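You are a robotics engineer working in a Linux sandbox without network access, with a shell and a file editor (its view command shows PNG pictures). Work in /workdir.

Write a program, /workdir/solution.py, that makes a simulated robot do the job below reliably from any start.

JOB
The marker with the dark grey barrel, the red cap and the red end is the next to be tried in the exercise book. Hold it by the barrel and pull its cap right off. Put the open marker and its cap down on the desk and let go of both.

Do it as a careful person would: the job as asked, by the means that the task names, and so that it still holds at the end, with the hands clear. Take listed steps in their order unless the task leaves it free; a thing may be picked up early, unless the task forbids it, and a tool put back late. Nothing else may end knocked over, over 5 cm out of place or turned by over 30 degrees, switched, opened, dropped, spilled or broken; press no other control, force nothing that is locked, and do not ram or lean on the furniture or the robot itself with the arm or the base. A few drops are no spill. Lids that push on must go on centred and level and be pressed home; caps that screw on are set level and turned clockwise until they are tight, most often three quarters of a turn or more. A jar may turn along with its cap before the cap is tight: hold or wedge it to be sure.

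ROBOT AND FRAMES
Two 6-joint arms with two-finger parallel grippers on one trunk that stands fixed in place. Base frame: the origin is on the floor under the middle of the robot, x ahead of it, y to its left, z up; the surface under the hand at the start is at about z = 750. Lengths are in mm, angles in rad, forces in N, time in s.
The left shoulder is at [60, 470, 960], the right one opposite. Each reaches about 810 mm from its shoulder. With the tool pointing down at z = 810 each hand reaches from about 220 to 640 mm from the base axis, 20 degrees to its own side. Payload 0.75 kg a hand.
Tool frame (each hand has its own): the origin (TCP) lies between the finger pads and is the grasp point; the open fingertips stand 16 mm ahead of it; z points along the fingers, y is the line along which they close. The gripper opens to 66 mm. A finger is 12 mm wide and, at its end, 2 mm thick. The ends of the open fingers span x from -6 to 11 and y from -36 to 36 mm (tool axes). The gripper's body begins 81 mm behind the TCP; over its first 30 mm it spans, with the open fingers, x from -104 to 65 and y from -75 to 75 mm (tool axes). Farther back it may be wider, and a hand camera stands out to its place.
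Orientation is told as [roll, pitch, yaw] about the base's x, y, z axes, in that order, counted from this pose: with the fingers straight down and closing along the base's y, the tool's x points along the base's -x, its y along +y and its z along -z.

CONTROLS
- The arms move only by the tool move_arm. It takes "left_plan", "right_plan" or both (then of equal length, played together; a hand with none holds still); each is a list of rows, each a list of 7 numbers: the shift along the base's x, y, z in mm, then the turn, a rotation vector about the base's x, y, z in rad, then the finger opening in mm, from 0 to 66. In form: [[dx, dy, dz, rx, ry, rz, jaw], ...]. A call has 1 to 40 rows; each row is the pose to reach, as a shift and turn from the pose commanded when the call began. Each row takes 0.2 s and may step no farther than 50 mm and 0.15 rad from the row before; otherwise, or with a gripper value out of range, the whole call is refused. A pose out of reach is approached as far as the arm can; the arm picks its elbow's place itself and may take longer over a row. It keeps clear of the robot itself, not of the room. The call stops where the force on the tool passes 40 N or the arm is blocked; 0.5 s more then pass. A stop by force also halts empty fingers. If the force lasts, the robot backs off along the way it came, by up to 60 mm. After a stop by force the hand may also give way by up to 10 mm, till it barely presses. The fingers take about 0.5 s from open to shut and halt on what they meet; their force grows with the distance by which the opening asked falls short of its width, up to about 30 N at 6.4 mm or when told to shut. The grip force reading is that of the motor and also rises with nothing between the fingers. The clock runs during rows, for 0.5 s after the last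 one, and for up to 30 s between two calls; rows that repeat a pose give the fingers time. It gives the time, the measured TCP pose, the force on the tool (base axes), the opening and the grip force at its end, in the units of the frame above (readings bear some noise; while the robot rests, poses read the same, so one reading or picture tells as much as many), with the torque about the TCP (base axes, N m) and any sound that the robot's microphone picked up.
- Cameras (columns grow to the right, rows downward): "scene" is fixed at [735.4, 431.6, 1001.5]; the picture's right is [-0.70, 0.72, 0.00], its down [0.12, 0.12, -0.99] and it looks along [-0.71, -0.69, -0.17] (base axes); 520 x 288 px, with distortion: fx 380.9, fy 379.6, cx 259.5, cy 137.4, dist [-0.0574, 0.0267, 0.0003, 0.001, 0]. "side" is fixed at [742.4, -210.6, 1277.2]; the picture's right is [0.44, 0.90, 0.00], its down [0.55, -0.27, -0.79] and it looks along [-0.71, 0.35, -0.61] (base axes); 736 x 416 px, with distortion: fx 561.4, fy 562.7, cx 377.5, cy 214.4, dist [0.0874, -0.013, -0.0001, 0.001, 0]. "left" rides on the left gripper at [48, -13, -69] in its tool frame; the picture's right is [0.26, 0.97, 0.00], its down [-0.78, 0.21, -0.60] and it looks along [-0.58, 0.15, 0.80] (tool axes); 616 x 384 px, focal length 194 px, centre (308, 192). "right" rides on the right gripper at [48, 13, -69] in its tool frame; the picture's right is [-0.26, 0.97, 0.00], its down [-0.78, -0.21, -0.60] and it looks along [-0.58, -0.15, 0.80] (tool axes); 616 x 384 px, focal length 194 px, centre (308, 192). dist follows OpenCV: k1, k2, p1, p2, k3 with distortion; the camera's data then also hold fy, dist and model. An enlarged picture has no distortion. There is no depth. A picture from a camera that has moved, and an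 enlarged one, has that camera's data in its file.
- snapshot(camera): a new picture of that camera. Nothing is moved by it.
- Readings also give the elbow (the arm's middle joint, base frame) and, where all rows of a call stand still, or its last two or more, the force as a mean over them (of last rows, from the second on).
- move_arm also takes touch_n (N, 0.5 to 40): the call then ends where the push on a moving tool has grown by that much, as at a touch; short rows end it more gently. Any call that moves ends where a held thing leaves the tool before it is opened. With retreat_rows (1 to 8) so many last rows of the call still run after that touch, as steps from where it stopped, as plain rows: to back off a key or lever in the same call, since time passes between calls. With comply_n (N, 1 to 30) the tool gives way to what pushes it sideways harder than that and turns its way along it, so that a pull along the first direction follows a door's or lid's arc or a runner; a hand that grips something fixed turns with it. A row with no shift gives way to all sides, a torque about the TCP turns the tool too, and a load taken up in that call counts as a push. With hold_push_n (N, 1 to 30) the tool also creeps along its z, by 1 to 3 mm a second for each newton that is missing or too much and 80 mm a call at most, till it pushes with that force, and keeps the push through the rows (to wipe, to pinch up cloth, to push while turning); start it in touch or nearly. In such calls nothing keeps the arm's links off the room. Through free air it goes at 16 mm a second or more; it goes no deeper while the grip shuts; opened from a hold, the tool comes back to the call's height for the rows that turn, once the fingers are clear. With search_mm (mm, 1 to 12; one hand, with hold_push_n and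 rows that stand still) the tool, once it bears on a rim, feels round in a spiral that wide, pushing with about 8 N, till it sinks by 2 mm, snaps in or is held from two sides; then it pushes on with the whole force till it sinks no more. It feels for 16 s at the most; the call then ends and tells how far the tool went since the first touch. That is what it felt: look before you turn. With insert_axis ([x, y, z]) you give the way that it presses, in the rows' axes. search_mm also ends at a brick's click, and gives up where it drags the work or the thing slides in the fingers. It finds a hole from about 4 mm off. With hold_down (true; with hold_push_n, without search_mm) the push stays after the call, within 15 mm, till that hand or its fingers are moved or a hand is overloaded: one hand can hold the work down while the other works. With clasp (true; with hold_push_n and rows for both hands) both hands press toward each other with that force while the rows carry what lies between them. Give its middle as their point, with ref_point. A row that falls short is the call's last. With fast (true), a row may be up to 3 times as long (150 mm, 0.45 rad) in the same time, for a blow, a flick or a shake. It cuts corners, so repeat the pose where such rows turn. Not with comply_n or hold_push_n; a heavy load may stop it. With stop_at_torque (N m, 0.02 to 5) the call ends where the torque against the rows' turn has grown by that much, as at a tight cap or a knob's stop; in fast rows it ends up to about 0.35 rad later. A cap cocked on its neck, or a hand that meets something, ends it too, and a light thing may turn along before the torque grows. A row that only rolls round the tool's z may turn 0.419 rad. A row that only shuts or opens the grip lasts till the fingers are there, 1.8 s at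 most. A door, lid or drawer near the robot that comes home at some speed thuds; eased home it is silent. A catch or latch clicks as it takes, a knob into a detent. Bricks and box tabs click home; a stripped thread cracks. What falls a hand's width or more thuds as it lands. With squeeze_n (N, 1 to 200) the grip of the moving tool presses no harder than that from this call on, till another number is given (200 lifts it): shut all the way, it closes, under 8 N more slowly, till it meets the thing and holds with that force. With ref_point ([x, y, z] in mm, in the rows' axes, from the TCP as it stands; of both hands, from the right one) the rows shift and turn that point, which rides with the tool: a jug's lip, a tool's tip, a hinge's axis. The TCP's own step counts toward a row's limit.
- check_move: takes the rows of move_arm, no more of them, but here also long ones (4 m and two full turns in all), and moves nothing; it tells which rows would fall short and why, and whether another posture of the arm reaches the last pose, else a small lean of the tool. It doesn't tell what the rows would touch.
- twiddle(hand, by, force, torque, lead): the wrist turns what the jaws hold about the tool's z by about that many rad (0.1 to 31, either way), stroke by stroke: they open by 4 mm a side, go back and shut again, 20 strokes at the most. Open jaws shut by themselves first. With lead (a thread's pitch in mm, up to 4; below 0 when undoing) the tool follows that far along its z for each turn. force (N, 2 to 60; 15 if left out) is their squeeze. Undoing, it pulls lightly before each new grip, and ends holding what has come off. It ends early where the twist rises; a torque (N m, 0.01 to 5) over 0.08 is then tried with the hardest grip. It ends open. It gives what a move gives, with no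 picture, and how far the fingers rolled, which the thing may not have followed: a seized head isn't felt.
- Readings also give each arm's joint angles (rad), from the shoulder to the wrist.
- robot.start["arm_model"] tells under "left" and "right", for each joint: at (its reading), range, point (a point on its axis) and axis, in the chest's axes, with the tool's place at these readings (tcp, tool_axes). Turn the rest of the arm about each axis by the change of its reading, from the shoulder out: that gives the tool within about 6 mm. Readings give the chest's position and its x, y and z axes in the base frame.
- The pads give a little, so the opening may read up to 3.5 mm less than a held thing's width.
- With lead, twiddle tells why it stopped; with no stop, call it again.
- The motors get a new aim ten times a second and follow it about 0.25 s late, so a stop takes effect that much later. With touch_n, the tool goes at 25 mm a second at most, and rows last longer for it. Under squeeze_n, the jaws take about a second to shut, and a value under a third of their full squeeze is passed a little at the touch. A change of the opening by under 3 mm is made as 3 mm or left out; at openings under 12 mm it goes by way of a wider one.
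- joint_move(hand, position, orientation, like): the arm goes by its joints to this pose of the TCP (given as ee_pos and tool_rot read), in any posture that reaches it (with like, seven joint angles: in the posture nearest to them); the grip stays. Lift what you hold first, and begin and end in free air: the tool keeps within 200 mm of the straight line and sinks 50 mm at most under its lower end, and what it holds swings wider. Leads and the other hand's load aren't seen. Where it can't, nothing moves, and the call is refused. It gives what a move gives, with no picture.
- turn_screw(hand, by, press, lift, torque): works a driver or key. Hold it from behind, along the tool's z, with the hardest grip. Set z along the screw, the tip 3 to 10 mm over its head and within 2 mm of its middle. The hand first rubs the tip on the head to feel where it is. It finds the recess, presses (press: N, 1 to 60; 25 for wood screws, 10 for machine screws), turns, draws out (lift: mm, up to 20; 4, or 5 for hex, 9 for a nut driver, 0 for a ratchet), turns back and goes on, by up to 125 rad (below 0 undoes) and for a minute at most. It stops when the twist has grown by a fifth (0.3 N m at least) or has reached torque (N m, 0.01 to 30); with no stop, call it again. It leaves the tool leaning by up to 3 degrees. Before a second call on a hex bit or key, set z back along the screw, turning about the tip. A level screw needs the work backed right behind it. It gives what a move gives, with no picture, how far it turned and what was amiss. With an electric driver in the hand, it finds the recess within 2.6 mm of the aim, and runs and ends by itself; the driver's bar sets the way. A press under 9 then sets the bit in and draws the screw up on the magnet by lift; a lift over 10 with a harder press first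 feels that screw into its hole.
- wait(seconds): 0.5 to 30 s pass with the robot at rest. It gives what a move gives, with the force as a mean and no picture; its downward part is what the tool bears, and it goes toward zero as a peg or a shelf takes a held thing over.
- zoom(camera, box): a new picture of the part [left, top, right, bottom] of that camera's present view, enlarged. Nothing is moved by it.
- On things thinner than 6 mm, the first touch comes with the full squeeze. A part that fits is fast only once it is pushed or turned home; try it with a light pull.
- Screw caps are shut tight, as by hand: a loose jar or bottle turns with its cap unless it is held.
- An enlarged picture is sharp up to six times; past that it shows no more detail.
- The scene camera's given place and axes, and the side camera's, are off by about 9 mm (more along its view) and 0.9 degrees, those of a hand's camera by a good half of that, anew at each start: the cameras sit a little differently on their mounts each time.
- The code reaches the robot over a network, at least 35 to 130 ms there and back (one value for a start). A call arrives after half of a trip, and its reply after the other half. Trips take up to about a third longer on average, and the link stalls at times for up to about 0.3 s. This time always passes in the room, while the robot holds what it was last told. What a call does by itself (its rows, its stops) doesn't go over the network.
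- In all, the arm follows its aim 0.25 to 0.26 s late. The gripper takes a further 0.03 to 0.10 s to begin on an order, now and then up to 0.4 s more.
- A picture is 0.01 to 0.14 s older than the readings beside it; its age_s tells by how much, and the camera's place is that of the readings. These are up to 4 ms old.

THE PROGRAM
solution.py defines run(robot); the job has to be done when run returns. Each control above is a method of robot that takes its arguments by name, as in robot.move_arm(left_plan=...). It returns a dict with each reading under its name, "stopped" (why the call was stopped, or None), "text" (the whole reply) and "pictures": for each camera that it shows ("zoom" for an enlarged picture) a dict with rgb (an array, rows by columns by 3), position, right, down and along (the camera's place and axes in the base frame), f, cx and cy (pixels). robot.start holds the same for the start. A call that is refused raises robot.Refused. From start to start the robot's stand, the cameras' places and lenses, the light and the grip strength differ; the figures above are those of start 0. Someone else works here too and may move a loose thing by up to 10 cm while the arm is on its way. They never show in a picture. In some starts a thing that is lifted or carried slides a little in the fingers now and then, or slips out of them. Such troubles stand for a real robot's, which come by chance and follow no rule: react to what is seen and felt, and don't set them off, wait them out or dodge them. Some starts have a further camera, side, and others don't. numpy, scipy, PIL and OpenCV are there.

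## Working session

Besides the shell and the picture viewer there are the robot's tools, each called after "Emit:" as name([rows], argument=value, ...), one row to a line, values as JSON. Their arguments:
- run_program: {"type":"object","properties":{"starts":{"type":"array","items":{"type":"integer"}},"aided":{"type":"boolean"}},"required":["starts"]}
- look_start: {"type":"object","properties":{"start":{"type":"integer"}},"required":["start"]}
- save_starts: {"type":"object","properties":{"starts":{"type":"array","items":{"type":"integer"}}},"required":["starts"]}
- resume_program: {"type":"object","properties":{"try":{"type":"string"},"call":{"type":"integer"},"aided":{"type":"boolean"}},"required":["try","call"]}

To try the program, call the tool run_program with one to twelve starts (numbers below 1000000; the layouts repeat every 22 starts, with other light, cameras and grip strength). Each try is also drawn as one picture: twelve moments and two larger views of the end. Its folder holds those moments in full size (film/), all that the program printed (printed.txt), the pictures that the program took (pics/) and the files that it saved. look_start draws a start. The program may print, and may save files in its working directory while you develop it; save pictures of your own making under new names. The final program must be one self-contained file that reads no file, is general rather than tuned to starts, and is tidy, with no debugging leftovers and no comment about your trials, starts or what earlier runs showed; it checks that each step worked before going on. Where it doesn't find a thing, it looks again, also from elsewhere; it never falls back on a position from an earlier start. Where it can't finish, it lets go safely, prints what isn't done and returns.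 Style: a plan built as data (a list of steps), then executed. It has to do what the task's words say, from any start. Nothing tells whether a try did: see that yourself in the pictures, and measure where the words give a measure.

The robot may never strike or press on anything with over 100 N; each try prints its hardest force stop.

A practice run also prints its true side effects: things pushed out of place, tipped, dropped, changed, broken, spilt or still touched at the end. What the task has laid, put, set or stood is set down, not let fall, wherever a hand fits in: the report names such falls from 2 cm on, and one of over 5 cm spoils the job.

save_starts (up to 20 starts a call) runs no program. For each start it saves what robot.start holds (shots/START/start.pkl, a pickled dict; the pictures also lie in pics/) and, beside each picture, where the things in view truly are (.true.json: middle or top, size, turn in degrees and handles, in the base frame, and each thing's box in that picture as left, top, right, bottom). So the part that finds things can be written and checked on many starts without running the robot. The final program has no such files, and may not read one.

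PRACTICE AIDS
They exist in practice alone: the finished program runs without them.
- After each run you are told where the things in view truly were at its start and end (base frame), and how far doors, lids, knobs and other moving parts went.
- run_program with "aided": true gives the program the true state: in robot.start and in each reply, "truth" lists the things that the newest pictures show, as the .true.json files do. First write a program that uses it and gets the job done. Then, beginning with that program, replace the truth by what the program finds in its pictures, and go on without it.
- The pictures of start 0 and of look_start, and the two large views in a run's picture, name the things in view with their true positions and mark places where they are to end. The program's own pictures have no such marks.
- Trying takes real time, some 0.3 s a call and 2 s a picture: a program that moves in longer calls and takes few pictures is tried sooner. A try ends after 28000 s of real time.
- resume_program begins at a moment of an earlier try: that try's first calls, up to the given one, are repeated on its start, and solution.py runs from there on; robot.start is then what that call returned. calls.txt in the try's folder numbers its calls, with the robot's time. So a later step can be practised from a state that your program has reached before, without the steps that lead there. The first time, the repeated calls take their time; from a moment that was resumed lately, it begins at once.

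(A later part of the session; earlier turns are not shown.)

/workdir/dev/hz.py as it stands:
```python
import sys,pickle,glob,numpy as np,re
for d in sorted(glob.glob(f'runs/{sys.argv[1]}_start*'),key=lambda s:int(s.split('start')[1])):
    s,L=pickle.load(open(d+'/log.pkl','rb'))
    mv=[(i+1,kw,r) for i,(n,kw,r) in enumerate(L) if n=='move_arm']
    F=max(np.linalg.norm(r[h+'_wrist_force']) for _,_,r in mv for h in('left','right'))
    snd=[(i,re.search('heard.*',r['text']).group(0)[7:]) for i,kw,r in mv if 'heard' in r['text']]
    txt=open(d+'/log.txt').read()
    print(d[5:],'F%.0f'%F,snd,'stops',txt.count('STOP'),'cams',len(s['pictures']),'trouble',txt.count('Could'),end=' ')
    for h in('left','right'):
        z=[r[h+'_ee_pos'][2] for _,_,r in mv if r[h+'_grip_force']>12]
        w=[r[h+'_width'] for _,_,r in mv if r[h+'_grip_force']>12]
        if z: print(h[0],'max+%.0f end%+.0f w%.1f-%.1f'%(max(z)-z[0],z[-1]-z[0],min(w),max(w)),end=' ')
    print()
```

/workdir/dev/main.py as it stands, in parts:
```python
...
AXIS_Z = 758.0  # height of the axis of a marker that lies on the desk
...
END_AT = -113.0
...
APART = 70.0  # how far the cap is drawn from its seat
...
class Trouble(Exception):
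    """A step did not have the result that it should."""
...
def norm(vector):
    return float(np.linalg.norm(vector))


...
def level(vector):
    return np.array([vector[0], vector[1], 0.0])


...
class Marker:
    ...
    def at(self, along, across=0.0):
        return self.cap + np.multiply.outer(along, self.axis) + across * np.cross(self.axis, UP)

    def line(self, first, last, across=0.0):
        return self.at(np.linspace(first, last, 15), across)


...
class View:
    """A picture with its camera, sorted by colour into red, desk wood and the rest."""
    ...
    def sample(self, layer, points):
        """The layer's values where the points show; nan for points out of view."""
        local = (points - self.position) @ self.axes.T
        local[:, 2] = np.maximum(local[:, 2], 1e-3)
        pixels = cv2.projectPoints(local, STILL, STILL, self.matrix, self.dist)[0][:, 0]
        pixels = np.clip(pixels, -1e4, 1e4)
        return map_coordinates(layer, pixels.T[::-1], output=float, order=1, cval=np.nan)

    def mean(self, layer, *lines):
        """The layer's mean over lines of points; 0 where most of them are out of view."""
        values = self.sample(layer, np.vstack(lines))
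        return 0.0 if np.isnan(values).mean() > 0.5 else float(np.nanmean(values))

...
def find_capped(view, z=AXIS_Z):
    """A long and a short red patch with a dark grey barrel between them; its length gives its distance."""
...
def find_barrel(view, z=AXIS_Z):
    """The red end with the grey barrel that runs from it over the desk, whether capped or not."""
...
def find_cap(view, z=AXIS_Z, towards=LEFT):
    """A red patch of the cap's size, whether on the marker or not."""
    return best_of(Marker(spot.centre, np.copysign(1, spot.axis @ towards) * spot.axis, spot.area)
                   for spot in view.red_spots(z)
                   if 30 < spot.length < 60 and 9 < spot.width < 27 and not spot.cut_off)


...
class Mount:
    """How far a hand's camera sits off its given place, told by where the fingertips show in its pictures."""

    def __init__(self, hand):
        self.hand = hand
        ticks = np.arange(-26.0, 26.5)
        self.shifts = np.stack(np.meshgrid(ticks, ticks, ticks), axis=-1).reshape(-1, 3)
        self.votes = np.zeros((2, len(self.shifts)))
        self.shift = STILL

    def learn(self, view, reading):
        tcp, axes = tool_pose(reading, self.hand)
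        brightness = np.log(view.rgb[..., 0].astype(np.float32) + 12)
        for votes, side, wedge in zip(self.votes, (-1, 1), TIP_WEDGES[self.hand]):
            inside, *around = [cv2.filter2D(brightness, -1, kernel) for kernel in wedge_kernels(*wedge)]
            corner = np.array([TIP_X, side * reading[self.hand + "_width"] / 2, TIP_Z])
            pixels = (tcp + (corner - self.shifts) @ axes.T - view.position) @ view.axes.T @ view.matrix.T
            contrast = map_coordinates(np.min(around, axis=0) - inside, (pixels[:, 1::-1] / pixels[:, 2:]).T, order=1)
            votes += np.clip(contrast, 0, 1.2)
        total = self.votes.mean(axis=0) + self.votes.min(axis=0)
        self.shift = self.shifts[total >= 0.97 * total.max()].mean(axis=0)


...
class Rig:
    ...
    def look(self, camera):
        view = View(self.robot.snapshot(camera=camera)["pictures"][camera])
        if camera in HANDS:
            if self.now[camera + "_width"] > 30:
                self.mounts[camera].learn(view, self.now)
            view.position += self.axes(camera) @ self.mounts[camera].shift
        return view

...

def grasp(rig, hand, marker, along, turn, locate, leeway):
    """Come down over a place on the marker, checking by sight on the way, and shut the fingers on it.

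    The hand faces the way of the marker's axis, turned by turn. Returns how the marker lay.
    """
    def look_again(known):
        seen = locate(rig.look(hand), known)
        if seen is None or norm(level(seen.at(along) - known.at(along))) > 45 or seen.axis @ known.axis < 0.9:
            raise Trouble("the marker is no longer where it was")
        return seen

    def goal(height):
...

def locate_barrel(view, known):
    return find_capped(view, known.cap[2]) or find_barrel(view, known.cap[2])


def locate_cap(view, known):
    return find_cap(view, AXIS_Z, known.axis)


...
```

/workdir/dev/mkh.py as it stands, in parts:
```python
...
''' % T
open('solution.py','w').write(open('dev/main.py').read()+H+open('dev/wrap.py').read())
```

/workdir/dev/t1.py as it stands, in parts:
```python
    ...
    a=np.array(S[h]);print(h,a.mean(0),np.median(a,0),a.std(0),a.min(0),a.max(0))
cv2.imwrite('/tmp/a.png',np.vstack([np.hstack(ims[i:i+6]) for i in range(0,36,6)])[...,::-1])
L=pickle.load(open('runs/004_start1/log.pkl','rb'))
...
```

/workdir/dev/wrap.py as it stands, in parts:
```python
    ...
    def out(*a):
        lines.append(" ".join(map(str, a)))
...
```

Emit:
run_program(starts=[1,2,4,5,6,13], aided=true)

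```text
start 1: the program ran to its end; ended at 293 s after 311 calls; force stops 0; side effects: red permanent marker was pushed out of place; picture: runs/012_start1/film.png
truly, at the start (base frame, mm): red permanent marker middle [338.0, -17.0, 758.0], turned -90.0 degrees; red permanent marker cap middle [345.0, 38.0, 759.0], turned -89.0 degrees; scale tare key middle [473.0, 285.0, 766.0], slid to -0.0 (shut 0.0, open 2.0); exercise book's left page middle [539.0, 49.0, 754.0], its own corners [[427.0, 104.0, 753.0], [444.0, -33.0, 752.0], [652.0, -6.0, 752.0], [635.0, 130.0, 756.0]], 100% lying open; exercise book cover middle [540.0, 47.0, 752.0], turned to 0.0 degrees (shut 180.0, open 0.0); exercise book's right page middle [557.0, -90.0, 754.0], its own corners [[444.0, -35.0, 752.0], [461.0, -171.0, 754.0], [670.0, -145.0, 753.0], [652.0, -8.0, 752.0]], 100% lying open; exercise book middle [557.0, -91.0, 752.0], turned -83.0 degrees; desk scale middle [556.0, 330.0, 759.0], turned -98.0 degrees; scale power key middle [488.0, 396.0, 766.0], slid to -0.0 (shut 0.0, open 2.0); game controller middle [662.0, -287.0, 768.0], turned -90.0 degrees; charging pad middle [450.0, -535.0, 754.0], turned -90.0 degrees
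truly, at the end (base frame, mm): red permanent marker middle [201.0, -19.0, 758.0], turned -177.0 degrees; red permanent marker cap middle [197.0, 37.0, 758.0], turned -177.0 degrees; exercise book's left page middle [539.0, 49.0, 754.0], its own corners [[427.0, 104.0, 753.0], [444.0, -33.0, 752.0], [652.0, -6.0, 752.0], [635.0, 130.0, 756.0]], 100% lying open; exercise book cover middle [540.0, 47.0, 752.0], turned to 0.0 degrees (shut 180.0, open 0.0); charging pad middle [450.0, -535.0, 754.0], turned -90.0 degrees; exercise book's right page middle [557.0, -90.0, 754.0], its own corners [[444.0, -35.0, 752.0], [461.0, -171.0, 754.0], [670.0, -145.0, 753.0], [652.0, -8.0, 752.0]], 100% lying open; exercise book middle [557.0, -91.0, 752.0], turned -83.0 degrees; scale tare key middle [473.0, 285.0, 766.0], slid to -0.0 (shut 0.0, open 2.0); game controller middle [662.0, -287.0, 768.0], turned -90.0 degrees; charging pad lead middle [550.0, -579.0, 752.0]; desk scale middle [556.0, 330.0, 759.0], turned -98.0 degrees; scale power key middle [488.0, 396.0, 766.0], slid to -0.0 (shut 0.0, open 2.0)
truly, parts that move: scale tare key slides from 0 (shut) to 2 (open) mm: -0 at the start, -0 to -0 on the way, -0 at the end; exercise book cover turns from 180 (shut) to 0 (open) degrees: 0 at the start, 0 to 0 on the way, 0 at the end; scale power key slides from 0 (shut) to 2 (open) mm: -0 at the start, -0 to -0 on the way, -0 at the end
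Could not see that both hands can work on it: the marker lies out of reach.
Could not see that both hands can work on it: the marker lies out of reach.
Could not see that both hands can work on it: the marker lies out of reach.
Could not see that both hands can work on it: the marker lies out of reach.
Could not see that both hands can work on it: the marker lies out of reach.
Not done: see that both hands can work on it; grip the barrel; grip the cap; lift the marker; pull the cap off; put both parts down; raise the hands;

start 2: the program ran to its end; ended at 15 s after 18 calls; force stops 0; side effects: none; picture: runs/012_start2/film.png
truly, at the start (base frame, mm): red permanent marker middle [338.0, 33.0, 758.0], turned -90.0 degrees; exercise book's right page middle [557.0, -40.0, 754.0], its own corners [[444.0, 15.0, 752.0], [461.0, -121.0, 754.0], [670.0, -95.0, 753.0], [652.0, 42.0, 752.0]], 100% lying open; exercise book middle [557.0, -41.0, 752.0], turned -83.0 degrees; red permanent marker cap middle [345.0, 88.0, 759.0], turned -89.0 degrees; scale tare key middle [473.0, 335.0, 766.0], slid to -0.0 (shut 0.0, open 2.0); game controller middle [662.0, -237.0, 768.0], turned -90.0 degrees; exercise book's left page middle [539.0, 99.0, 754.0], its own corners [[427.0, 154.0, 753.0], [444.0, 17.0, 752.0], [652.0, 44.0, 752.0], [635.0, 180.0, 756.0]], 100% lying open; exercise book cover middle [540.0, 97.0, 752.0], turned to 0.0 degrees (shut 180.0, open 0.0); thumb stick middle [706.0, -224.0, 793.0], turned to 0.0 degrees (shut 0.0, open 20.0); desk scale middle [556.0, 380.0, 759.0], turned -98.0 degrees; scale power key middle [488.0, 446.0, 766.0], slid to -0.0 (shut 0.0, open 2.0); charging pad middle [450.0, -485.0, 754.0],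 turned -90.0 degrees; blue big-tank marker middle [748.0, -32.0, 759.0], turned -76.0 degrees; blue big-tank marker cap middle [738.0, 20.0, 760.0], turned -76.0 degrees; navy felt pen middle [762.0, -9.0, 755.0], turned -169.0 degrees; blue refillable marker cap middle [766.0, 1.0, 770.0], turned -130.0 degrees
truly, at the end (base frame, mm): red permanent marker middle [338.0, 33.0, 758.0], turned -90.0 degrees; red permanent marker cap middle [345.0, 88.0, 759.0], turned -89.0 degrees; exercise book's left page middle [539.0, 99.0, 754.0], its own corners [[427.0, 154.0, 753.0], [444.0, 17.0, 752.0], [652.0, 44.0, 752.0], [635.0, 180.0, 756.0]], 100% lying open; exercise book cover middle [540.0, 97.0, 752.0], turned to 0.0 degrees (shut 180.0, open 0.0); exercise book middle [557.0, -41.0, 752.0], turned -83.0 degrees; exercise book's right page middle [557.0, -40.0, 754.0], its own corners [[444.0, 15.0, 752.0], [461.0, -121.0, 754.0], [670.0, -95.0, 753.0], [652.0, 42.0, 752.0]], 100% lying open; charging pad middle [450.0, -485.0, 754.0], turned -90.0 degrees; charging pad lead middle [550.0, -529.0, 752.0]; scale tare key middle [473.0, 335.0, 766.0], slid to -0.0 (shut 0.0, open 2.0); game controller middle [662.0, -237.0, 768.0], turned -90.0 degrees; thumb stick middle [706.0, -224.0, 793.0], turned to 0.0 degrees (shut 0.0, open 20.0); desk scale middle [556.0, 380.0, 759.0], turned -98.0 degrees; blue big-tank marker cap middle [738.0, 20.0, 760.0], turned -76.0 degrees; navy felt pen cap middle [753.0, 47.0, 755.0], turned -166.0 degrees; binder clip lever middle [771.0, -359.0, 759.0], turned to -0.0 degrees (shut 0.0, open 27.0); blue big-tank marker middle [748.0, -32.0, 759.0], turned -76.0 degrees
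truly, parts that move: scale tare key slides from 0 (shut) to 2 (open) mm: -0 at the start, -0 to -0 on the way, -0 at the end; exercise book cover turns from 180 (shut) to 0 (open) degrees: 0 at the start, 0 to 0 on the way, 0 at the end; thumb stick turns from 0 (shut) to 20 (open) degrees: 0 at the start, 0 to 0 on the way, 0 at the end; scale power key slides from 0 (shut) to 2 (open) mm: -0 at the start, -0 to -0 on the way, -0 at the end; binder clip lever turns from 0 (shut) to 27 (open) degrees: -0 at the start, -0 to -0 on the way, -0 at the end
 longer where it was")
<run_path>.Trouble: the marker is no longer where it was

start 4: the program ran to its end; ended at 150 s after 184 calls; force stops 0; side effects: none; picture: runs/012_start4/film.png
truly, at the start (base frame, mm): red permanent marker middle [338.0, -17.0, 758.0], turned -90.0 degrees; red permanent marker cap middle [345.0, 38.0, 759.0], turned -89.0 degrees; exercise book's left page middle [539.0, 49.0, 754.0], its own corners [[427.0, 104.0, 753.0], [444.0, -33.0, 752.0], [652.0, -6.0, 752.0], [635.0, 130.0, 756.0]], 100% lying open; exercise book cover middle [540.0, 47.0, 752.0], turned to 0.0 degrees (shut 180.0, open 0.0); scale tare key middle [473.0, 285.0, 766.0], slid to -0.0 (shut 0.0, open 2.0); exercise book middle [557.0, -91.0, 752.0], turned -83.0 degrees; exercise book's right page middle [557.0, -90.0, 754.0], its own corners [[444.0, -34.0, 752.0], [461.0, -171.0, 754.0], [670.0, -145.0, 753.0], [652.0, -8.0, 752.0]], 100% lying open; desk scale middle [556.0, 330.0, 759.0], turned -98.0 degrees; controller back button middle [678.0, -287.0, 786.0], slid to -0.0 (shut 0.0, open 2.0); scale power key middle [488.0, 396.0, 766.0], slid to -0.0 (shut 0.0, open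 2.0); controller pairing button middle [690.0, -271.0, 786.0], slid to -0.0 (shut 0.0, open 2.0); game controller middle [662.0, -287.0, 768.0], turned -90.0 degrees; thumb stick middle [706.0, -274.0, 793.0], turned to 0.0 degrees (shut 0.0, open 20.0); black gel pen cap middle [723.0, 243.0, 756.0], turned -61.0 degrees; blue big-tank marker cap middle [738.0, -30.0, 760.0], turned -76.0 degrees; navy felt pen cap middle [753.0, -3.0, 755.0], turned -166.0 degrees
truly, at the end (base frame, mm): red permanent marker middle [347.0, 0.0, 757.0], turned 92.0 degrees; red permanent marker cap middle [346.0, 122.0, 758.0], turned -77.0 degrees; scale tare key middle [473.0, 285.0, 766.0], slid to -0.0 (shut 0.0, open 2.0); exercise book's left page middle [539.0, 49.0, 754.0], its own corners [[427.0, 104.0, 753.0], [444.0, -33.0, 752.0], [652.0, -6.0, 752.0], [635.0, 130.0, 756.0]], 100% lying open; exercise book cover middle [540.0, 47.0, 752.0], turned to 0.0 degrees (shut 180.0, open 0.0); exercise book's right page middle [557.0, -90.0, 754.0], its own corners [[444.0, -34.0, 752.0], [461.0, -171.0, 754.0], [670.0, -145.0, 753.0], [652.0, -8.0, 752.0]], 100% lying open; exercise book middle [557.0, -91.0, 752.0], turned -83.0 degrees; desk scale middle [556.0, 330.0, 759.0], turned -98.0 degrees; blue big-tank marker cap middle [738.0, -30.0, 760.0], turned -76.0 degrees; black gel pen cap middle [723.0, 243.0, 756.0], turned -61.0 degrees; navy felt pen cap middle [753.0, -3.0, 755.0], turned -166.0 degrees; blue big-tank marker middle [748.0, -82.0, 759.0], turned -76.0 degrees; clear gel pen cap middle [733.0, 261.0, 756.0], turned 101.0 degrees; blue refillable marker cap middle [766.0, -49.0, 770.0], turned -130.0 degrees; pink felt pen cap middle [761.0, 33.0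, 755.0], turned 2.0 degrees; navy felt pen middle [762.0, -59.0, 755.0], turned -169.0 degrees
truly, parts that move: exercise book cover turns from 180 (shut) to 0 (open) degrees: 0 at the start, 0 to 0 on the way, 0 at the end; scale tare key slides from 0 (shut) to 2 (open) mm: -0 at the start, -0 to -0 on the way, -0 at the end; controller back button slides from 0 (shut) to 2 (open) mm: -0 at the start, -0 to -0 on the way, -0 at the end; scale power key slides from 0 (shut) to 2 (open) mm: -0 at the start, -0 to -0 on the way, -0 at the end; controller pairing button slides from 0 (shut) to 2 (open) mm: -0 at the start, -0 to -0 on the way, -0 at the end; thumb stick turns from 0 (shut) to 20 (open) degrees: 0 at the start, 0 to 0 on the way, 0 at the end
! harness over 48 (340.0, 30.0, 135.0)
Done: the open marker and its cap lie on the desk.

start 5: the program ran to its end; ended at 153 s after 181 calls; force stops 0; side effects: red permanent marker was pushed out of place; picture: runs/012_start5/film.png
truly, at the start (base frame, mm): red permanent marker middle [338.0, 33.0, 758.0], turned -90.0 degrees; scale tare key middle [473.0, 335.0, 766.0], slid to -0.0 (shut 0.0, open 2.0); desk scale middle [556.0, 380.0, 759.0], turned -98.0 degrees; scale power key middle [488.0, 446.0, 766.0], slid to -0.0 (shut 0.0, open 2.0); exercise book's left page middle [539.0, 99.0, 754.0], its own corners [[427.0, 154.0, 753.0], [444.0, 17.0, 752.0], [652.0, 44.0, 752.0], [635.0, 180.0, 756.0]], 100% lying open; exercise book cover middle [540.0, 97.0, 752.0], turned to 0.0 degrees (shut 180.0, open 0.0); red permanent marker cap middle [345.0, 88.0, 759.0], turned -89.0 degrees; black gel pen cap middle [723.0, 292.0, 756.0], turned -61.0 degrees; clear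 gel pen cap middle [733.0, 311.0, 756.0], turned 101.0 degrees; exercise book's right page middle [557.0, -40.0, 754.0], its own corners [[444.0, 15.0, 752.0], [461.0, -121.0, 754.0], [670.0, -95.0, 753.0], [652.0, 42.0, 752.0]], 100% lying open; exercise book middle [557.0, -41.0, 752.0], turned -83.0 degrees; clear gel pen middle [772.0, 345.0, 755.0], turned -157.0 degrees; clear gel pen middle [773.0, 363.0, 755.0], turned -161.0 degrees; black gel pen cap middle [783.0, 261.0, 756.0], turned 34.0 degrees; black gel pen middle [775.0, 379.0, 755.0], turned -161.0 degrees; worn flip chart marker middle [804.0, 278.0, 771.0], turned -82.0 degrees
truly, at the end (base frame, mm): red permanent marker middle [310.0, 33.0, 758.0], turned 174.0 degrees; red permanent marker cap middle [312.0, -92.0, 758.0], turned -5.0 degrees; exercise book's left page middle [539.0, 99.0, 754.0], its own corners [[427.0, 154.0, 753.0], [444.0, 17.0, 752.0], [652.0, 44.0, 752.0], [635.0, 180.0, 756.0]], 100% lying open; exercise book cover middle [540.0, 97.0, 752.0], turned to 0.0 degrees (shut 180.0, open 0.0); exercise book's right page middle [557.0, -40.0, 754.0], its own corners [[444.0, 15.0, 752.0], [461.0, -121.0, 754.0], [670.0, -95.0, 753.0], [652.0, 42.0, 752.0]], 100% lying open; exercise book middle [557.0, -41.0, 752.0], turned -83.0 degrees; scale tare key middle [473.0, 335.0, 766.0], slid to -0.0 (shut 0.0, open 2.0); desk scale middle [556.0, 380.0, 759.0], turned -98.0 degrees; scale power key middle [488.0, 446.0, 766.0], slid to -0.0 (shut 0.0, open 2.0)
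truly, parts that move: scale tare key slides from 0 (shut) to 2 (open) mm: -0 at the start, -0 to -0 on the way, -0 at the end; scale power key slides from 0 (shut) to 2 (open) mm: -0 at the start, -0 to -0 on the way, -0 at the end; exercise book cover turns from 180 (shut) to 0 (open) degrees: 0 at the start, 0 to 0 on the way, 0 at the end
! harness over 49 (330.0, 0.0, 180.0)
Done: the open marker and its cap lie on the desk.

start 6: the program ran to its end; ended at 146 s after 175 calls; force stops 0; side effects: red permanent marker was pushed out of place; picture: runs/012_start6/film.png
truly, at the start (base frame, mm): red permanent marker middle [388.0, 33.0, 758.0], turned -90.0 degrees; red permanent marker cap middle [395.0, 88.0, 759.0], turned -89.0 degrees; exercise book's right page middle [607.0, -40.0, 754.0], its own corners [[494.0, 15.0, 752.0], [511.0, -121.0, 754.0], [720.0, -95.0, 753.0], [702.0, 42.0, 752.0]], 100% lying open; exercise book middle [607.0, -41.0, 752.0], turned -83.0 degrees; exercise book's left page middle [589.0, 99.0, 754.0], its own corners [[477.0, 154.0, 753.0], [494.0, 17.0, 752.0], [702.0, 44.0, 752.0], [685.0, 180.0, 756.0]], 100% lying open; exercise book cover middle [590.0, 97.0, 752.0], turned to 0.0 degrees (shut 180.0, open 0.0); scale tare key middle [523.0, 335.0, 766.0], slid to -0.0 (shut 0.0, open 2.0); desk scale middle [606.0, 380.0, 759.0], turned -98.0 degrees
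truly, at the end (base frame, mm): red permanent marker middle [357.0, 26.0, 758.0], turned 0.0 degrees; red permanent marker cap middle [342.0, -95.0, 758.0], turned 99.0 degrees; exercise book's left page middle [589.0, 99.0, 754.0], its own corners [[477.0, 154.0, 753.0], [494.0, 17.0, 752.0], [702.0, 44.0, 752.0], [685.0, 180.0, 756.0]], 100% lying open; exercise book cover middle [590.0, 97.0, 752.0], turned to 0.0 degrees (shut 180.0, open 0.0); exercise book's right page middle [607.0, -40.0, 754.0], its own corners [[494.0, 15.0, 752.0], [511.0, -121.0, 754.0], [720.0, -95.0, 753.0], [702.0, 42.0, 752.0]], 100% lying open; exercise book middle [607.0, -41.0, 752.0], turned -83.0 degrees; scale tare key middle [523.0, 335.0, 766.0], slid to -0.0 (shut 0.0, open 2.0); controller back button middle [728.0, -237.0, 786.0], slid to -0.0 (shut 0.0, open 2.0); game controller middle [712.0, -237.0, 768.0], turned -90.0 degrees; controller pairing button middle [740.0, -222.0, 786.0], slid to -0.0 (shut 0.0, open 2.0); desk scale middle [606.0, 380.0, 759.0], turned -98.0 degrees; charging pad middle [500.0, -485.0, 754.0], turned -90.0 degrees; thumb stick middle [756.0, -224.0, 793.0], turned to 0.0 degrees (shut 0.0, open 20.0)
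truly, parts that move: exercise book cover turns from 180 (shut) to 0 (open) degrees: 0 at the start, 0 to 0 on the way, 0 at the end; scale tare key slides from 0 (shut) to 2 (open) mm: -0 at the start, -0 to -0 on the way, -0 at the end; controller back button slides from 0 (shut) to 2 (open) mm: -0 at the start, -0 to -0 on the way, -0 at the end; controller pairing button slides from 0 (shut) to 2 (open) mm: -0 at the start, -0 to -0 on the way, -0 at the end; scale power key slides from 0 (shut) to 2 (open) mm: -0 at the start, -0 to -0 on the way, -0 at the end; thumb stick turns from 0 (shut) to 20 (open) degrees: 0 at the start, 0 to 0 on the way, 0 at the end; controller trigger slides from 0 (shut) to 4 (open) mm: -0 at the start, -0 to -0 on the way, -0 at the end
! harness over 89 (340.0, 0.0, 263.0)
Done: the open marker and its cap lie on the desk.

start 13: the program ran to its end; ended at 108 s after 125 calls; force stops 0; side effects: none; picture: runs/012_start13/film.png
truly, at the start (base frame, mm): red permanent marker middle [338.0, 33.0, 758.0], turned -90.0 degrees; red permanent marker cap middle [345.0, 88.0, 759.0], turned -89.0 degrees; scale tare key middle [473.0, 335.0, 766.0], slid to -0.0 (shut 0.0, open 2.0); exercise book's left page middle [539.0, 99.0, 754.0], its own corners [[427.0, 154.0, 753.0], [444.0, 17.0, 752.0], [652.0, 44.0, 752.0], [635.0, 180.0, 756.0]], 100% lying open; exercise book cover middle [540.0, 97.0, 752.0], turned to 0.0 degrees (shut 180.0, open 0.0); desk scale middle [556.0, 380.0, 759.0], turned -98.0 degrees; exercise book's right page middle [557.0, -40.0, 754.0], its own corners [[444.0, 15.0, 752.0], [461.0, -121.0, 754.0], [670.0, -95.0, 753.0], [652.0, 42.0, 752.0]], 100% lying open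; exercise book middle [557.0, -41.0, 752.0], turned -83.0 degrees; scale power key middle [488.0, 446.0, 766.0], slid to -0.0 (shut 0.0, open 2.0); black gel pen cap middle [723.0, 292.0, 756.0], turned -61.0 degrees; clear gel pen cap middle [733.0, 311.0, 756.0], turned 101.0 degrees; game controller middle [662.0, -237.0, 768.0], turned -90.0 degrees
truly, at the end (base frame, mm): red permanent marker middle [413.0, -75.0, 758.0], turned 175.0 degrees; red permanent marker cap middle [409.0, 48.0, 758.0], turned 175.0 degrees; exercise book's left page middle [547.0, 98.0, 754.0], its own corners [[435.0, 155.0, 753.0], [450.0, 18.0, 752.0], [659.0, 41.0, 752.0], [643.0, 178.0, 756.0]], 100% lying open; exercise book cover middle [547.0, 96.0, 752.0], turned to -0.0 degrees (shut 180.0, open 0.0); exercise book's right page middle [562.0, -41.0, 754.0], its own corners [[450.0, 16.0, 752.0], [465.0, -121.0, 754.0], [674.0, -98.0, 753.0], [659.0, 39.0, 752.0]], 100% lying open; exercise book middle [562.0, -42.0, 752.0], turned -84.0 degrees; scale tare key middle [473.0, 335.0, 766.0], slid to -0.0 (shut 0.0, open 2.0); game controller middle [662.0, -237.0, 768.0], turned -90.0 degrees; thumb stick middle [706.0, -224.0, 793.0], turned to 0.0 degrees (shut 0.0, open 20.0); blue big-tank marker cap middle [738.0, 20.0, 760.0], turned -76.0 degrees; navy felt pen cap middle [753.0, 47.0, 755.0], turned -166.0 degrees; blue big-tank marker middle [748.0, -32.0, 759.0], turned -76.0 degrees; pink felt pen cap middle [761.0, 82.0, 755.0], turned 2.0 degrees; blue refillable marker cap middle [766.0, 1.0, 770.0], turned -130.0 degrees; navy felt pen middle [762.0, -9.0, 755.0], turned -169.0 degrees; pink felt pen middle [772.0, 27.0, 755.0], turned 0.0 degrees
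truly, parts that move: scale tare key slides from 0 (shut) to 2 (open) mm: -0 at the start, -0 to -0 on the way, -0 at the end; exercise book cover turns from 180 (shut) to 0 (open) degrees: 0 at the start, 0 to 0 on the way, -0 at the end; scale power key slides from 0 (shut) to 2 (open) mm: -0 at the start, -0 to -0 on the way, -0 at the end; thumb stick turns from 0 (shut) to 20 (open) degrees: 0 at the start, 0 to 0 on the way, 0 at the end
! harness over 46 (410.0, -40.0, 83.0)
Done: the open marker and its cap lie on the desk.
```

```bash
cd /workdir && python dev/hz.py 012
```

```text
012_start1 F35 [] stops 0 cams 4 trouble 6 
012_start2 F16 [] stops 0 cams 4 trouble 0 
012_start4 F28 [(161, 'pop')] stops 0 cams 4 trouble 0 l max+16 end+0 w14.4-14.6 r max+41 end+0 w13.4-13.4 
012_start5 F39 [(159, 'pop')] stops 0 cams 4 trouble 0 l max+25 end-6 w13.3-13.3 r max+46 end+0 w13.3-14.6 
012_start6 F36 [(150, 'pop')] stops 0 cams 4 trouble 0 l max+25 end-2 w13.4-13.5 r max+52 end+0 w13.4-14.3 
012_start13 F27 [(105, 'pop')] stops 0 cams 4 trouble 0 l max+23 end+0 w14.5-14.8 r max+26 end-2 w13.5-13.6 
```

```bash
cd /workdir && cat > dev/tr.py <<'E'
import sys,pickle,glob,numpy as np
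np.set_printoptions(precision=0,suppress=True,linewidth=220)
s,L=pickle.load(open(f'runs/{sys.argv[1]}/log.pkl','rb'))
last=None;w=None
for i,(n,kw,r) in enumerate(L):
    if n=='move_arm': w=(r['left_width'],r['right_width'],r['time'])
    t={t['name']:t for t in r.get('truth',[])}
    m=t.get('red permanent marker');c=t.get('red permanent marker cap')
    if m and n=='snapshot':
        p=np.array(m['centre'])
        if last is None or np.linalg.norm(p-last)>2.5:
            print(i+1,p,np.array(c['centre']) if c else None,w);last=p
E
python dev/tr.py 012_start5; echo; python dev/tr.py 012_start6; echo; python dev/tr.py 012_start4; echo; python dev/tr.py 012_start13;  grep -n "##\|Could\|!" runs/012_start5/log.txt | head -30; cat runs/012_start5/printed.txt | tail -5; ls runs/012_start5
```

```text
1 [338.  33. 758.] [345.  88. 759.] None
52 [335.  -4. 758.] [280.  -4. 759.] (66.0, 66.0, 49.4)
109 [309.  -1. 758.] [304. -57. 759.] (40.5, 66.0, 100.9)
164 [331.  37. 763.] [326. -91. 768.] (13.3, 14.6, 139.8)
178 [310.  33. 758.] [312. -92. 758.] (40.5, 40.5, 152.8)

1 [388.  33. 758.] [395.  88. 759.] None
49 [340.   4. 758.] [285.  -1. 759.] (66.0, 40.4, 44.0)
97 [343.  -6. 758.] [341. -62. 759.] (66.0, 66.0, 89.4)
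125 [346.  -6. 758.] [345. -62. 758.] (13.4, 66.0, 108.0)
156 [364.  27. 760.] [362. -97. 766.] (13.4, 14.3, 131.6)
172 [357.  26. 758.] [342. -95. 758.] (40.4, 40.3, 145.8)

1 [338. -17. 758.] [345.  38. 759.] None
54 [346.  33. 758.] [306.  71. 759.] (65.9, 65.5, 48.0)
113 [352.  31. 758.] [351.  86. 759.] (65.9, 39.5, 98.2)
138 [345.  33. 758.] [344.  89. 759.] (65.9, 13.4, 113.4)
166 [371.  -5. 758.] [369. 122. 770.] (14.4, 13.4, 135.4)
181 [347.   0. 757.] [346. 122. 758.] (40.5, 39.5, 150.0)

1 [338.  33. 758.] [345.  88. 759.] None
48 [412. -45. 758.] [417.  11. 759.] (66.0, 65.5, 46.4)
71 [415. -44. 758.] [419.  11. 759.] (66.0, 13.6, 63.2)
107 [435. -80. 764.] [451.  48. 768.] (14.7, 13.6, 93.0)
122 [413. -75. 758.] [409.  48. 758.] (39.5, 39.6, 107.5)
52:! harness over 49 (330.0, 0.0, 180.0)
53:## find the marker
58:## bring the hands over it
63:## see that both hands can work on it
119:## grip the barrel
139:## grip the cap
155:## lift the marker
159:## pull the cap off
171:## put both parts down
183:## raise the hands
186:## see that both parts lie on the desk
! harness over 49 (330.0, 0.0, 180.0)
Done: the open marker and its cap lie on the desk.
calls.txt
film
film.png
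log.pkl
log.txt
pics
printed.txt
solution.py
```

View /workdir/runs/012_start5/film.png

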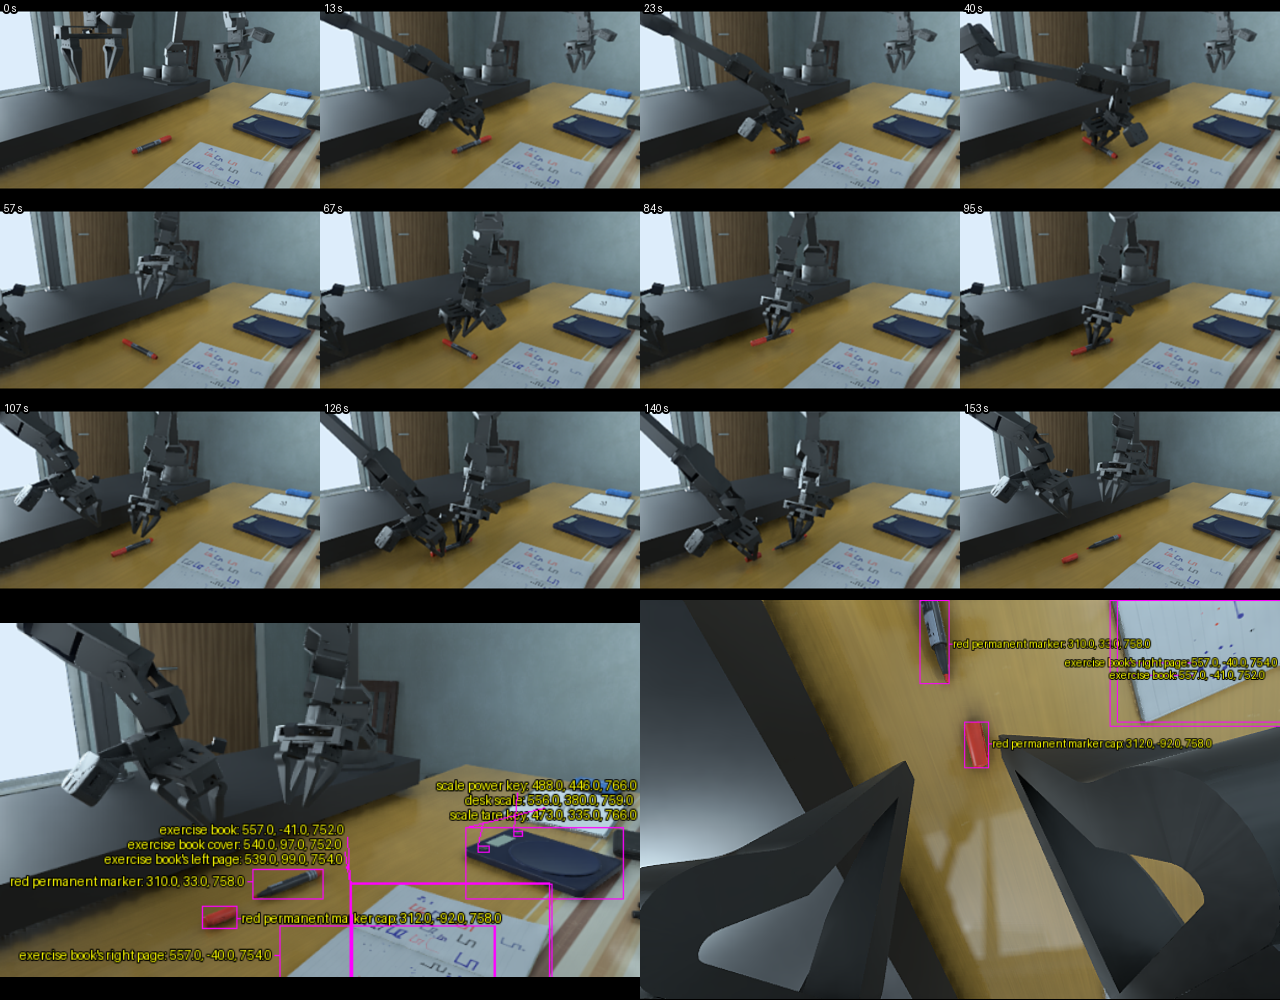

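```bash
cd /workdir && tail -22 runs/012_start2/log.txt | cut -c1-170 | head -14; ls runs/012_start2/pics | grep png | tail -6 | tr '\n' ' '; cat > dev/last.py <<'E'
import sys,pickle,cv2,numpy as np
# last.py run idx... -> montage of the snapshots at those calls
s,L=pickle.load(open(f'runs/{sys.argv[1]}/log.pkl','rb'))
ims=[]
for i in map(int,sys.argv[2:]):
    n,kw,r=L[i-1]
    im=cv2.resize(np.array(r['pictures'][kw['camera']]['rgb'])[...,::-1],(616,384));cv2.putText(im,str(i),(4,14),0,.5,(0,255,255),1);ims.append(im)
if len(ims)%2: ims.append(ims[0]*0)
cv2.imwrite('/tmp/a.png',np.vstack([np.hstack(ims[i:i+2]) for i in range(0,len(ims),2)]))
E
grep snapshot runs/012_start2/log.txt | cut -c1-60
```

```text
10 t10.0 |l d[ -27.9 -103.6   -0.5] p[338.8  53.4 876.8] F[-9 11  2] w66.0/0
11 snapshot {'camera': 'left'} [([338.0, 33.0, 758.0], 90), ([345.0, 88.0, 759.0], 90)]
12 t11.3 |l d[ -0.5 -16.1 -76.9] p[340.   34.3 806.1] F[ 2 -2  4] w40.1/0
13 t12.1 |l d[-1.7  3.  -6.2] p[338.3  35.8 799.4] F[ 2 -1  5] w40.1/0
14 snapshot {'camera': 'left'} [([338.0, 33.0, 758.0], 90), ([345.0, 88.0, 759.0], 90)]
15 t13.1 |l d[ 3.5  8.1 -0.8] p[340.4  41.6 795.6] F[ 2 -3  3] w40.1/0
16 t13.9 |l d[1.4 2.3 3. ] p[340.   46.1 792.2] F[ 5 -7  1] w40.1/0
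17 t14.7 |l d[ 1.8 -2.2  6.4] p[340.4  46.6 792.1] F[ 3 -6 -5] w40.1/0
18 snapshot {'camera': 'left'} [([338.0, 33.0, 758.0], 90), ([345.0, 88.0, 759.0], 90)]
Traceback (most recent call last):
  File "solution.py", line 779, in run
    if "_before" in globals(): _before(spy)
                               ~~~~~~~^^^^^
  File "solution.py", line 729, in _before
004_side.png 006_right.png 007_left.png 012_left.png 015_left.png 020_left.png 1 snapshot {'camera': 'scene'} [([338.0, 33.0, 758.0], 90), 
2 snapshot {'camera': 'right'} [([338.0, 33.0, 758.0], 90), 
3 snapshot {'camera': 'left'} [([338.0, 33.0, 758.0], 90), (
4 snapshot {'camera': 'side'} [([338.0, 33.0, 758.0], 90), (
6 snapshot {'camera': 'right'} [([338.0, 33.0, 758.0], 90), 
7 snapshot {'camera': 'left'} [([338.0, 33.0, 758.0], 90), (
11 snapshot {'camera': 'left'} [([338.0, 33.0, 758.0], 90), 
14 snapshot {'camera': 'left'} [([338.0, 33.0, 758.0], 90), 
18 snapshot {'camera': 'left'} [([338.0, 33.0, 758.0], 90), 
```

```bash
cd /workdir && python dev/last.py 012_start2 7 11 14 18
```

```text
(no output)
```

View /tmp/a.png

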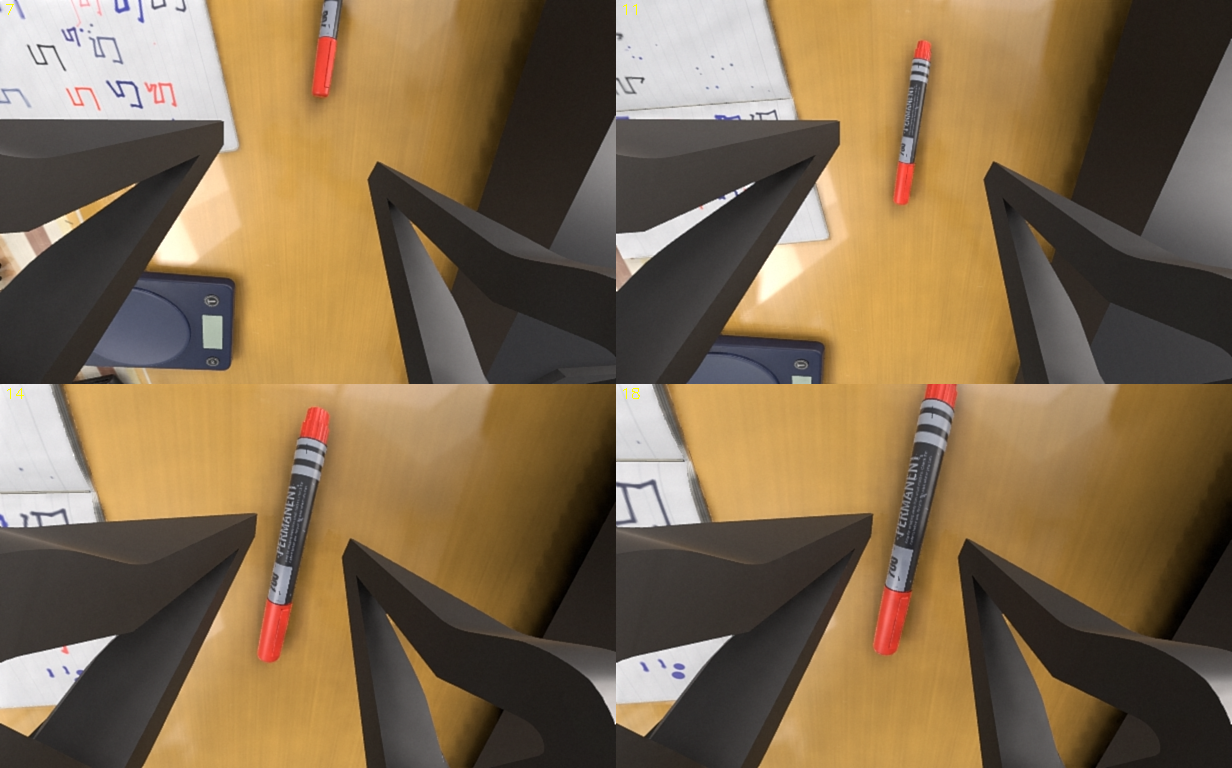

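```bash
cd /workdir && python - <<'E'
p='dev/main.py'
s=open(p).read()
s=s.replace('''        seen = locate(rig.look(hand), known)
        if seen is None or norm(level(seen.at(along) - known.at(along))) > 45 or seen.axis @ known.axis < 0.9:
            raise Trouble("the marker is no longer where it was")
        return seen
''','''        for seen in filter(None, sightings(rig.look(hand), known)):
            if norm(level(seen.at(along) - known.at(along))) < 45 and seen.axis @ known.axis > 0.9:
                return seen
        raise Trouble("the marker is no longer where it was")
''')
s=s.replace("def grasp(rig, hand, marker, along, turn, locate, leeway):","def grasp(rig, hand, marker, along, turn, sightings, leeway):")
s=s.replace('''def locate_barrel(view, known):
    return find_capped(view, known.cap[2]) or find_barrel(view, known.cap[2])


def locate_cap(view, known):
    return find_cap(view, AXIS_Z, known.axis)
''','''def by_cap(view, known):
    yield find_cap(view, AXIS_Z, known.axis)


def by_any_part(view, known):
    yield find_capped(view, known.cap[2])
    yield find_barrel(view, known.cap[2])
    yield from by_cap(view, known)
''')
s=s.replace("locate_barrel","by_any_part").replace("locate_cap","by_cap")
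open(p,'w').write(s)
h=open('dev/mkh.py').read().replace("locate_barrel","by_any_part");open('dev/mkh.py','w').write(h)
E
cat > dev/bs.py <<'E'
import sys,pickle,glob,numpy as np
sys.path.insert(0,'dev');from main import *
np.set_printoptions(precision=2,suppress=True,linewidth=220)
for d in sorted(glob.glob('runs/01[01]_start*'))+['runs/012_start13']:
    s,L=pickle.load(open(d+'/log.pkl','rb'))
    k=[i for i,(n,kw,r) in enumerate(L) if n=='check_move'][0]
    sn=[(kw['camera'],r) for n,kw,r in L[:k] if n=='snapshot'][-6:]
    V=[View(r['pictures'][c]) for c,r in sn]
    m=find_capped(V[-2]);out=[]
    for vs in (V,V[-2:]):
      o=[]
      for ac in (-40,-20,20,35,50,65):
        P=m.line(END_AT-APART/2,APART/2+25,ac);P[:,2]=750
        o.append(np.any([v.sample(v.wood,P)>0.5 for v in vs],axis=0).mean())
      out.append(np.array(o))
    print(d[5:],m.cap.round(),*out)
E
python dev/bs.py
```

```text
010_start0 [392.  87. 742.] [1. 1. 1. 1. 1. 1.] [1.   1.   1.   1.   1.   0.87]
010_start1 [348.  37. 757.] [1. 1. 1. 1. 1. 1.] [1. 1. 1. 1. 1. 1.]
010_start2 [347.  97. 762.] [1. 1. 1. 1. 1. 1.] [1. 1. 1. 1. 1. 1.]
011_start0 [392.  87. 742.] [1. 1. 1. 1. 1. 1.] [1.   1.   1.   1.   1.   0.87]
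011_start10 [335.  34. 754.] [1. 1. 1. 1. 1. 1.] [1.   1.   1.   1.   0.87 0.73]
011_start12 [342.  20. 763.] [1. 1. 1. 1. 1. 1.] [1.   1.   1.   1.   1.   0.93]
011_start13 [339.  96. 764.] [1. 1. 1. 1. 1. 1.] [1.   1.   1.   1.   1.   0.87]
011_start14 [344.  44. 758.] [1. 1. 1. 1. 1. 1.] [1. 1. 1. 1. 1. 1.]
011_start15 [346.  86. 749.] [1. 1. 1. 1. 1. 1.] [1. 1. 1. 1. 1. 1.]
011_start16 [346.  37. 753.] [1. 1. 1. 1. 1. 1.] [1.  1.  1.  1.  1.  0.8]
011_start9 [385.  80. 743.] [1. 1. 1. 1. 1. 1.] [1.   1.   1.   1.   1.   0.87]
012_start13 [413.  14. 763.] [1.   1.   1.   0.73 0.6  0.27] [1.   1.   0.87 0.6  0.2  0.  ]
```

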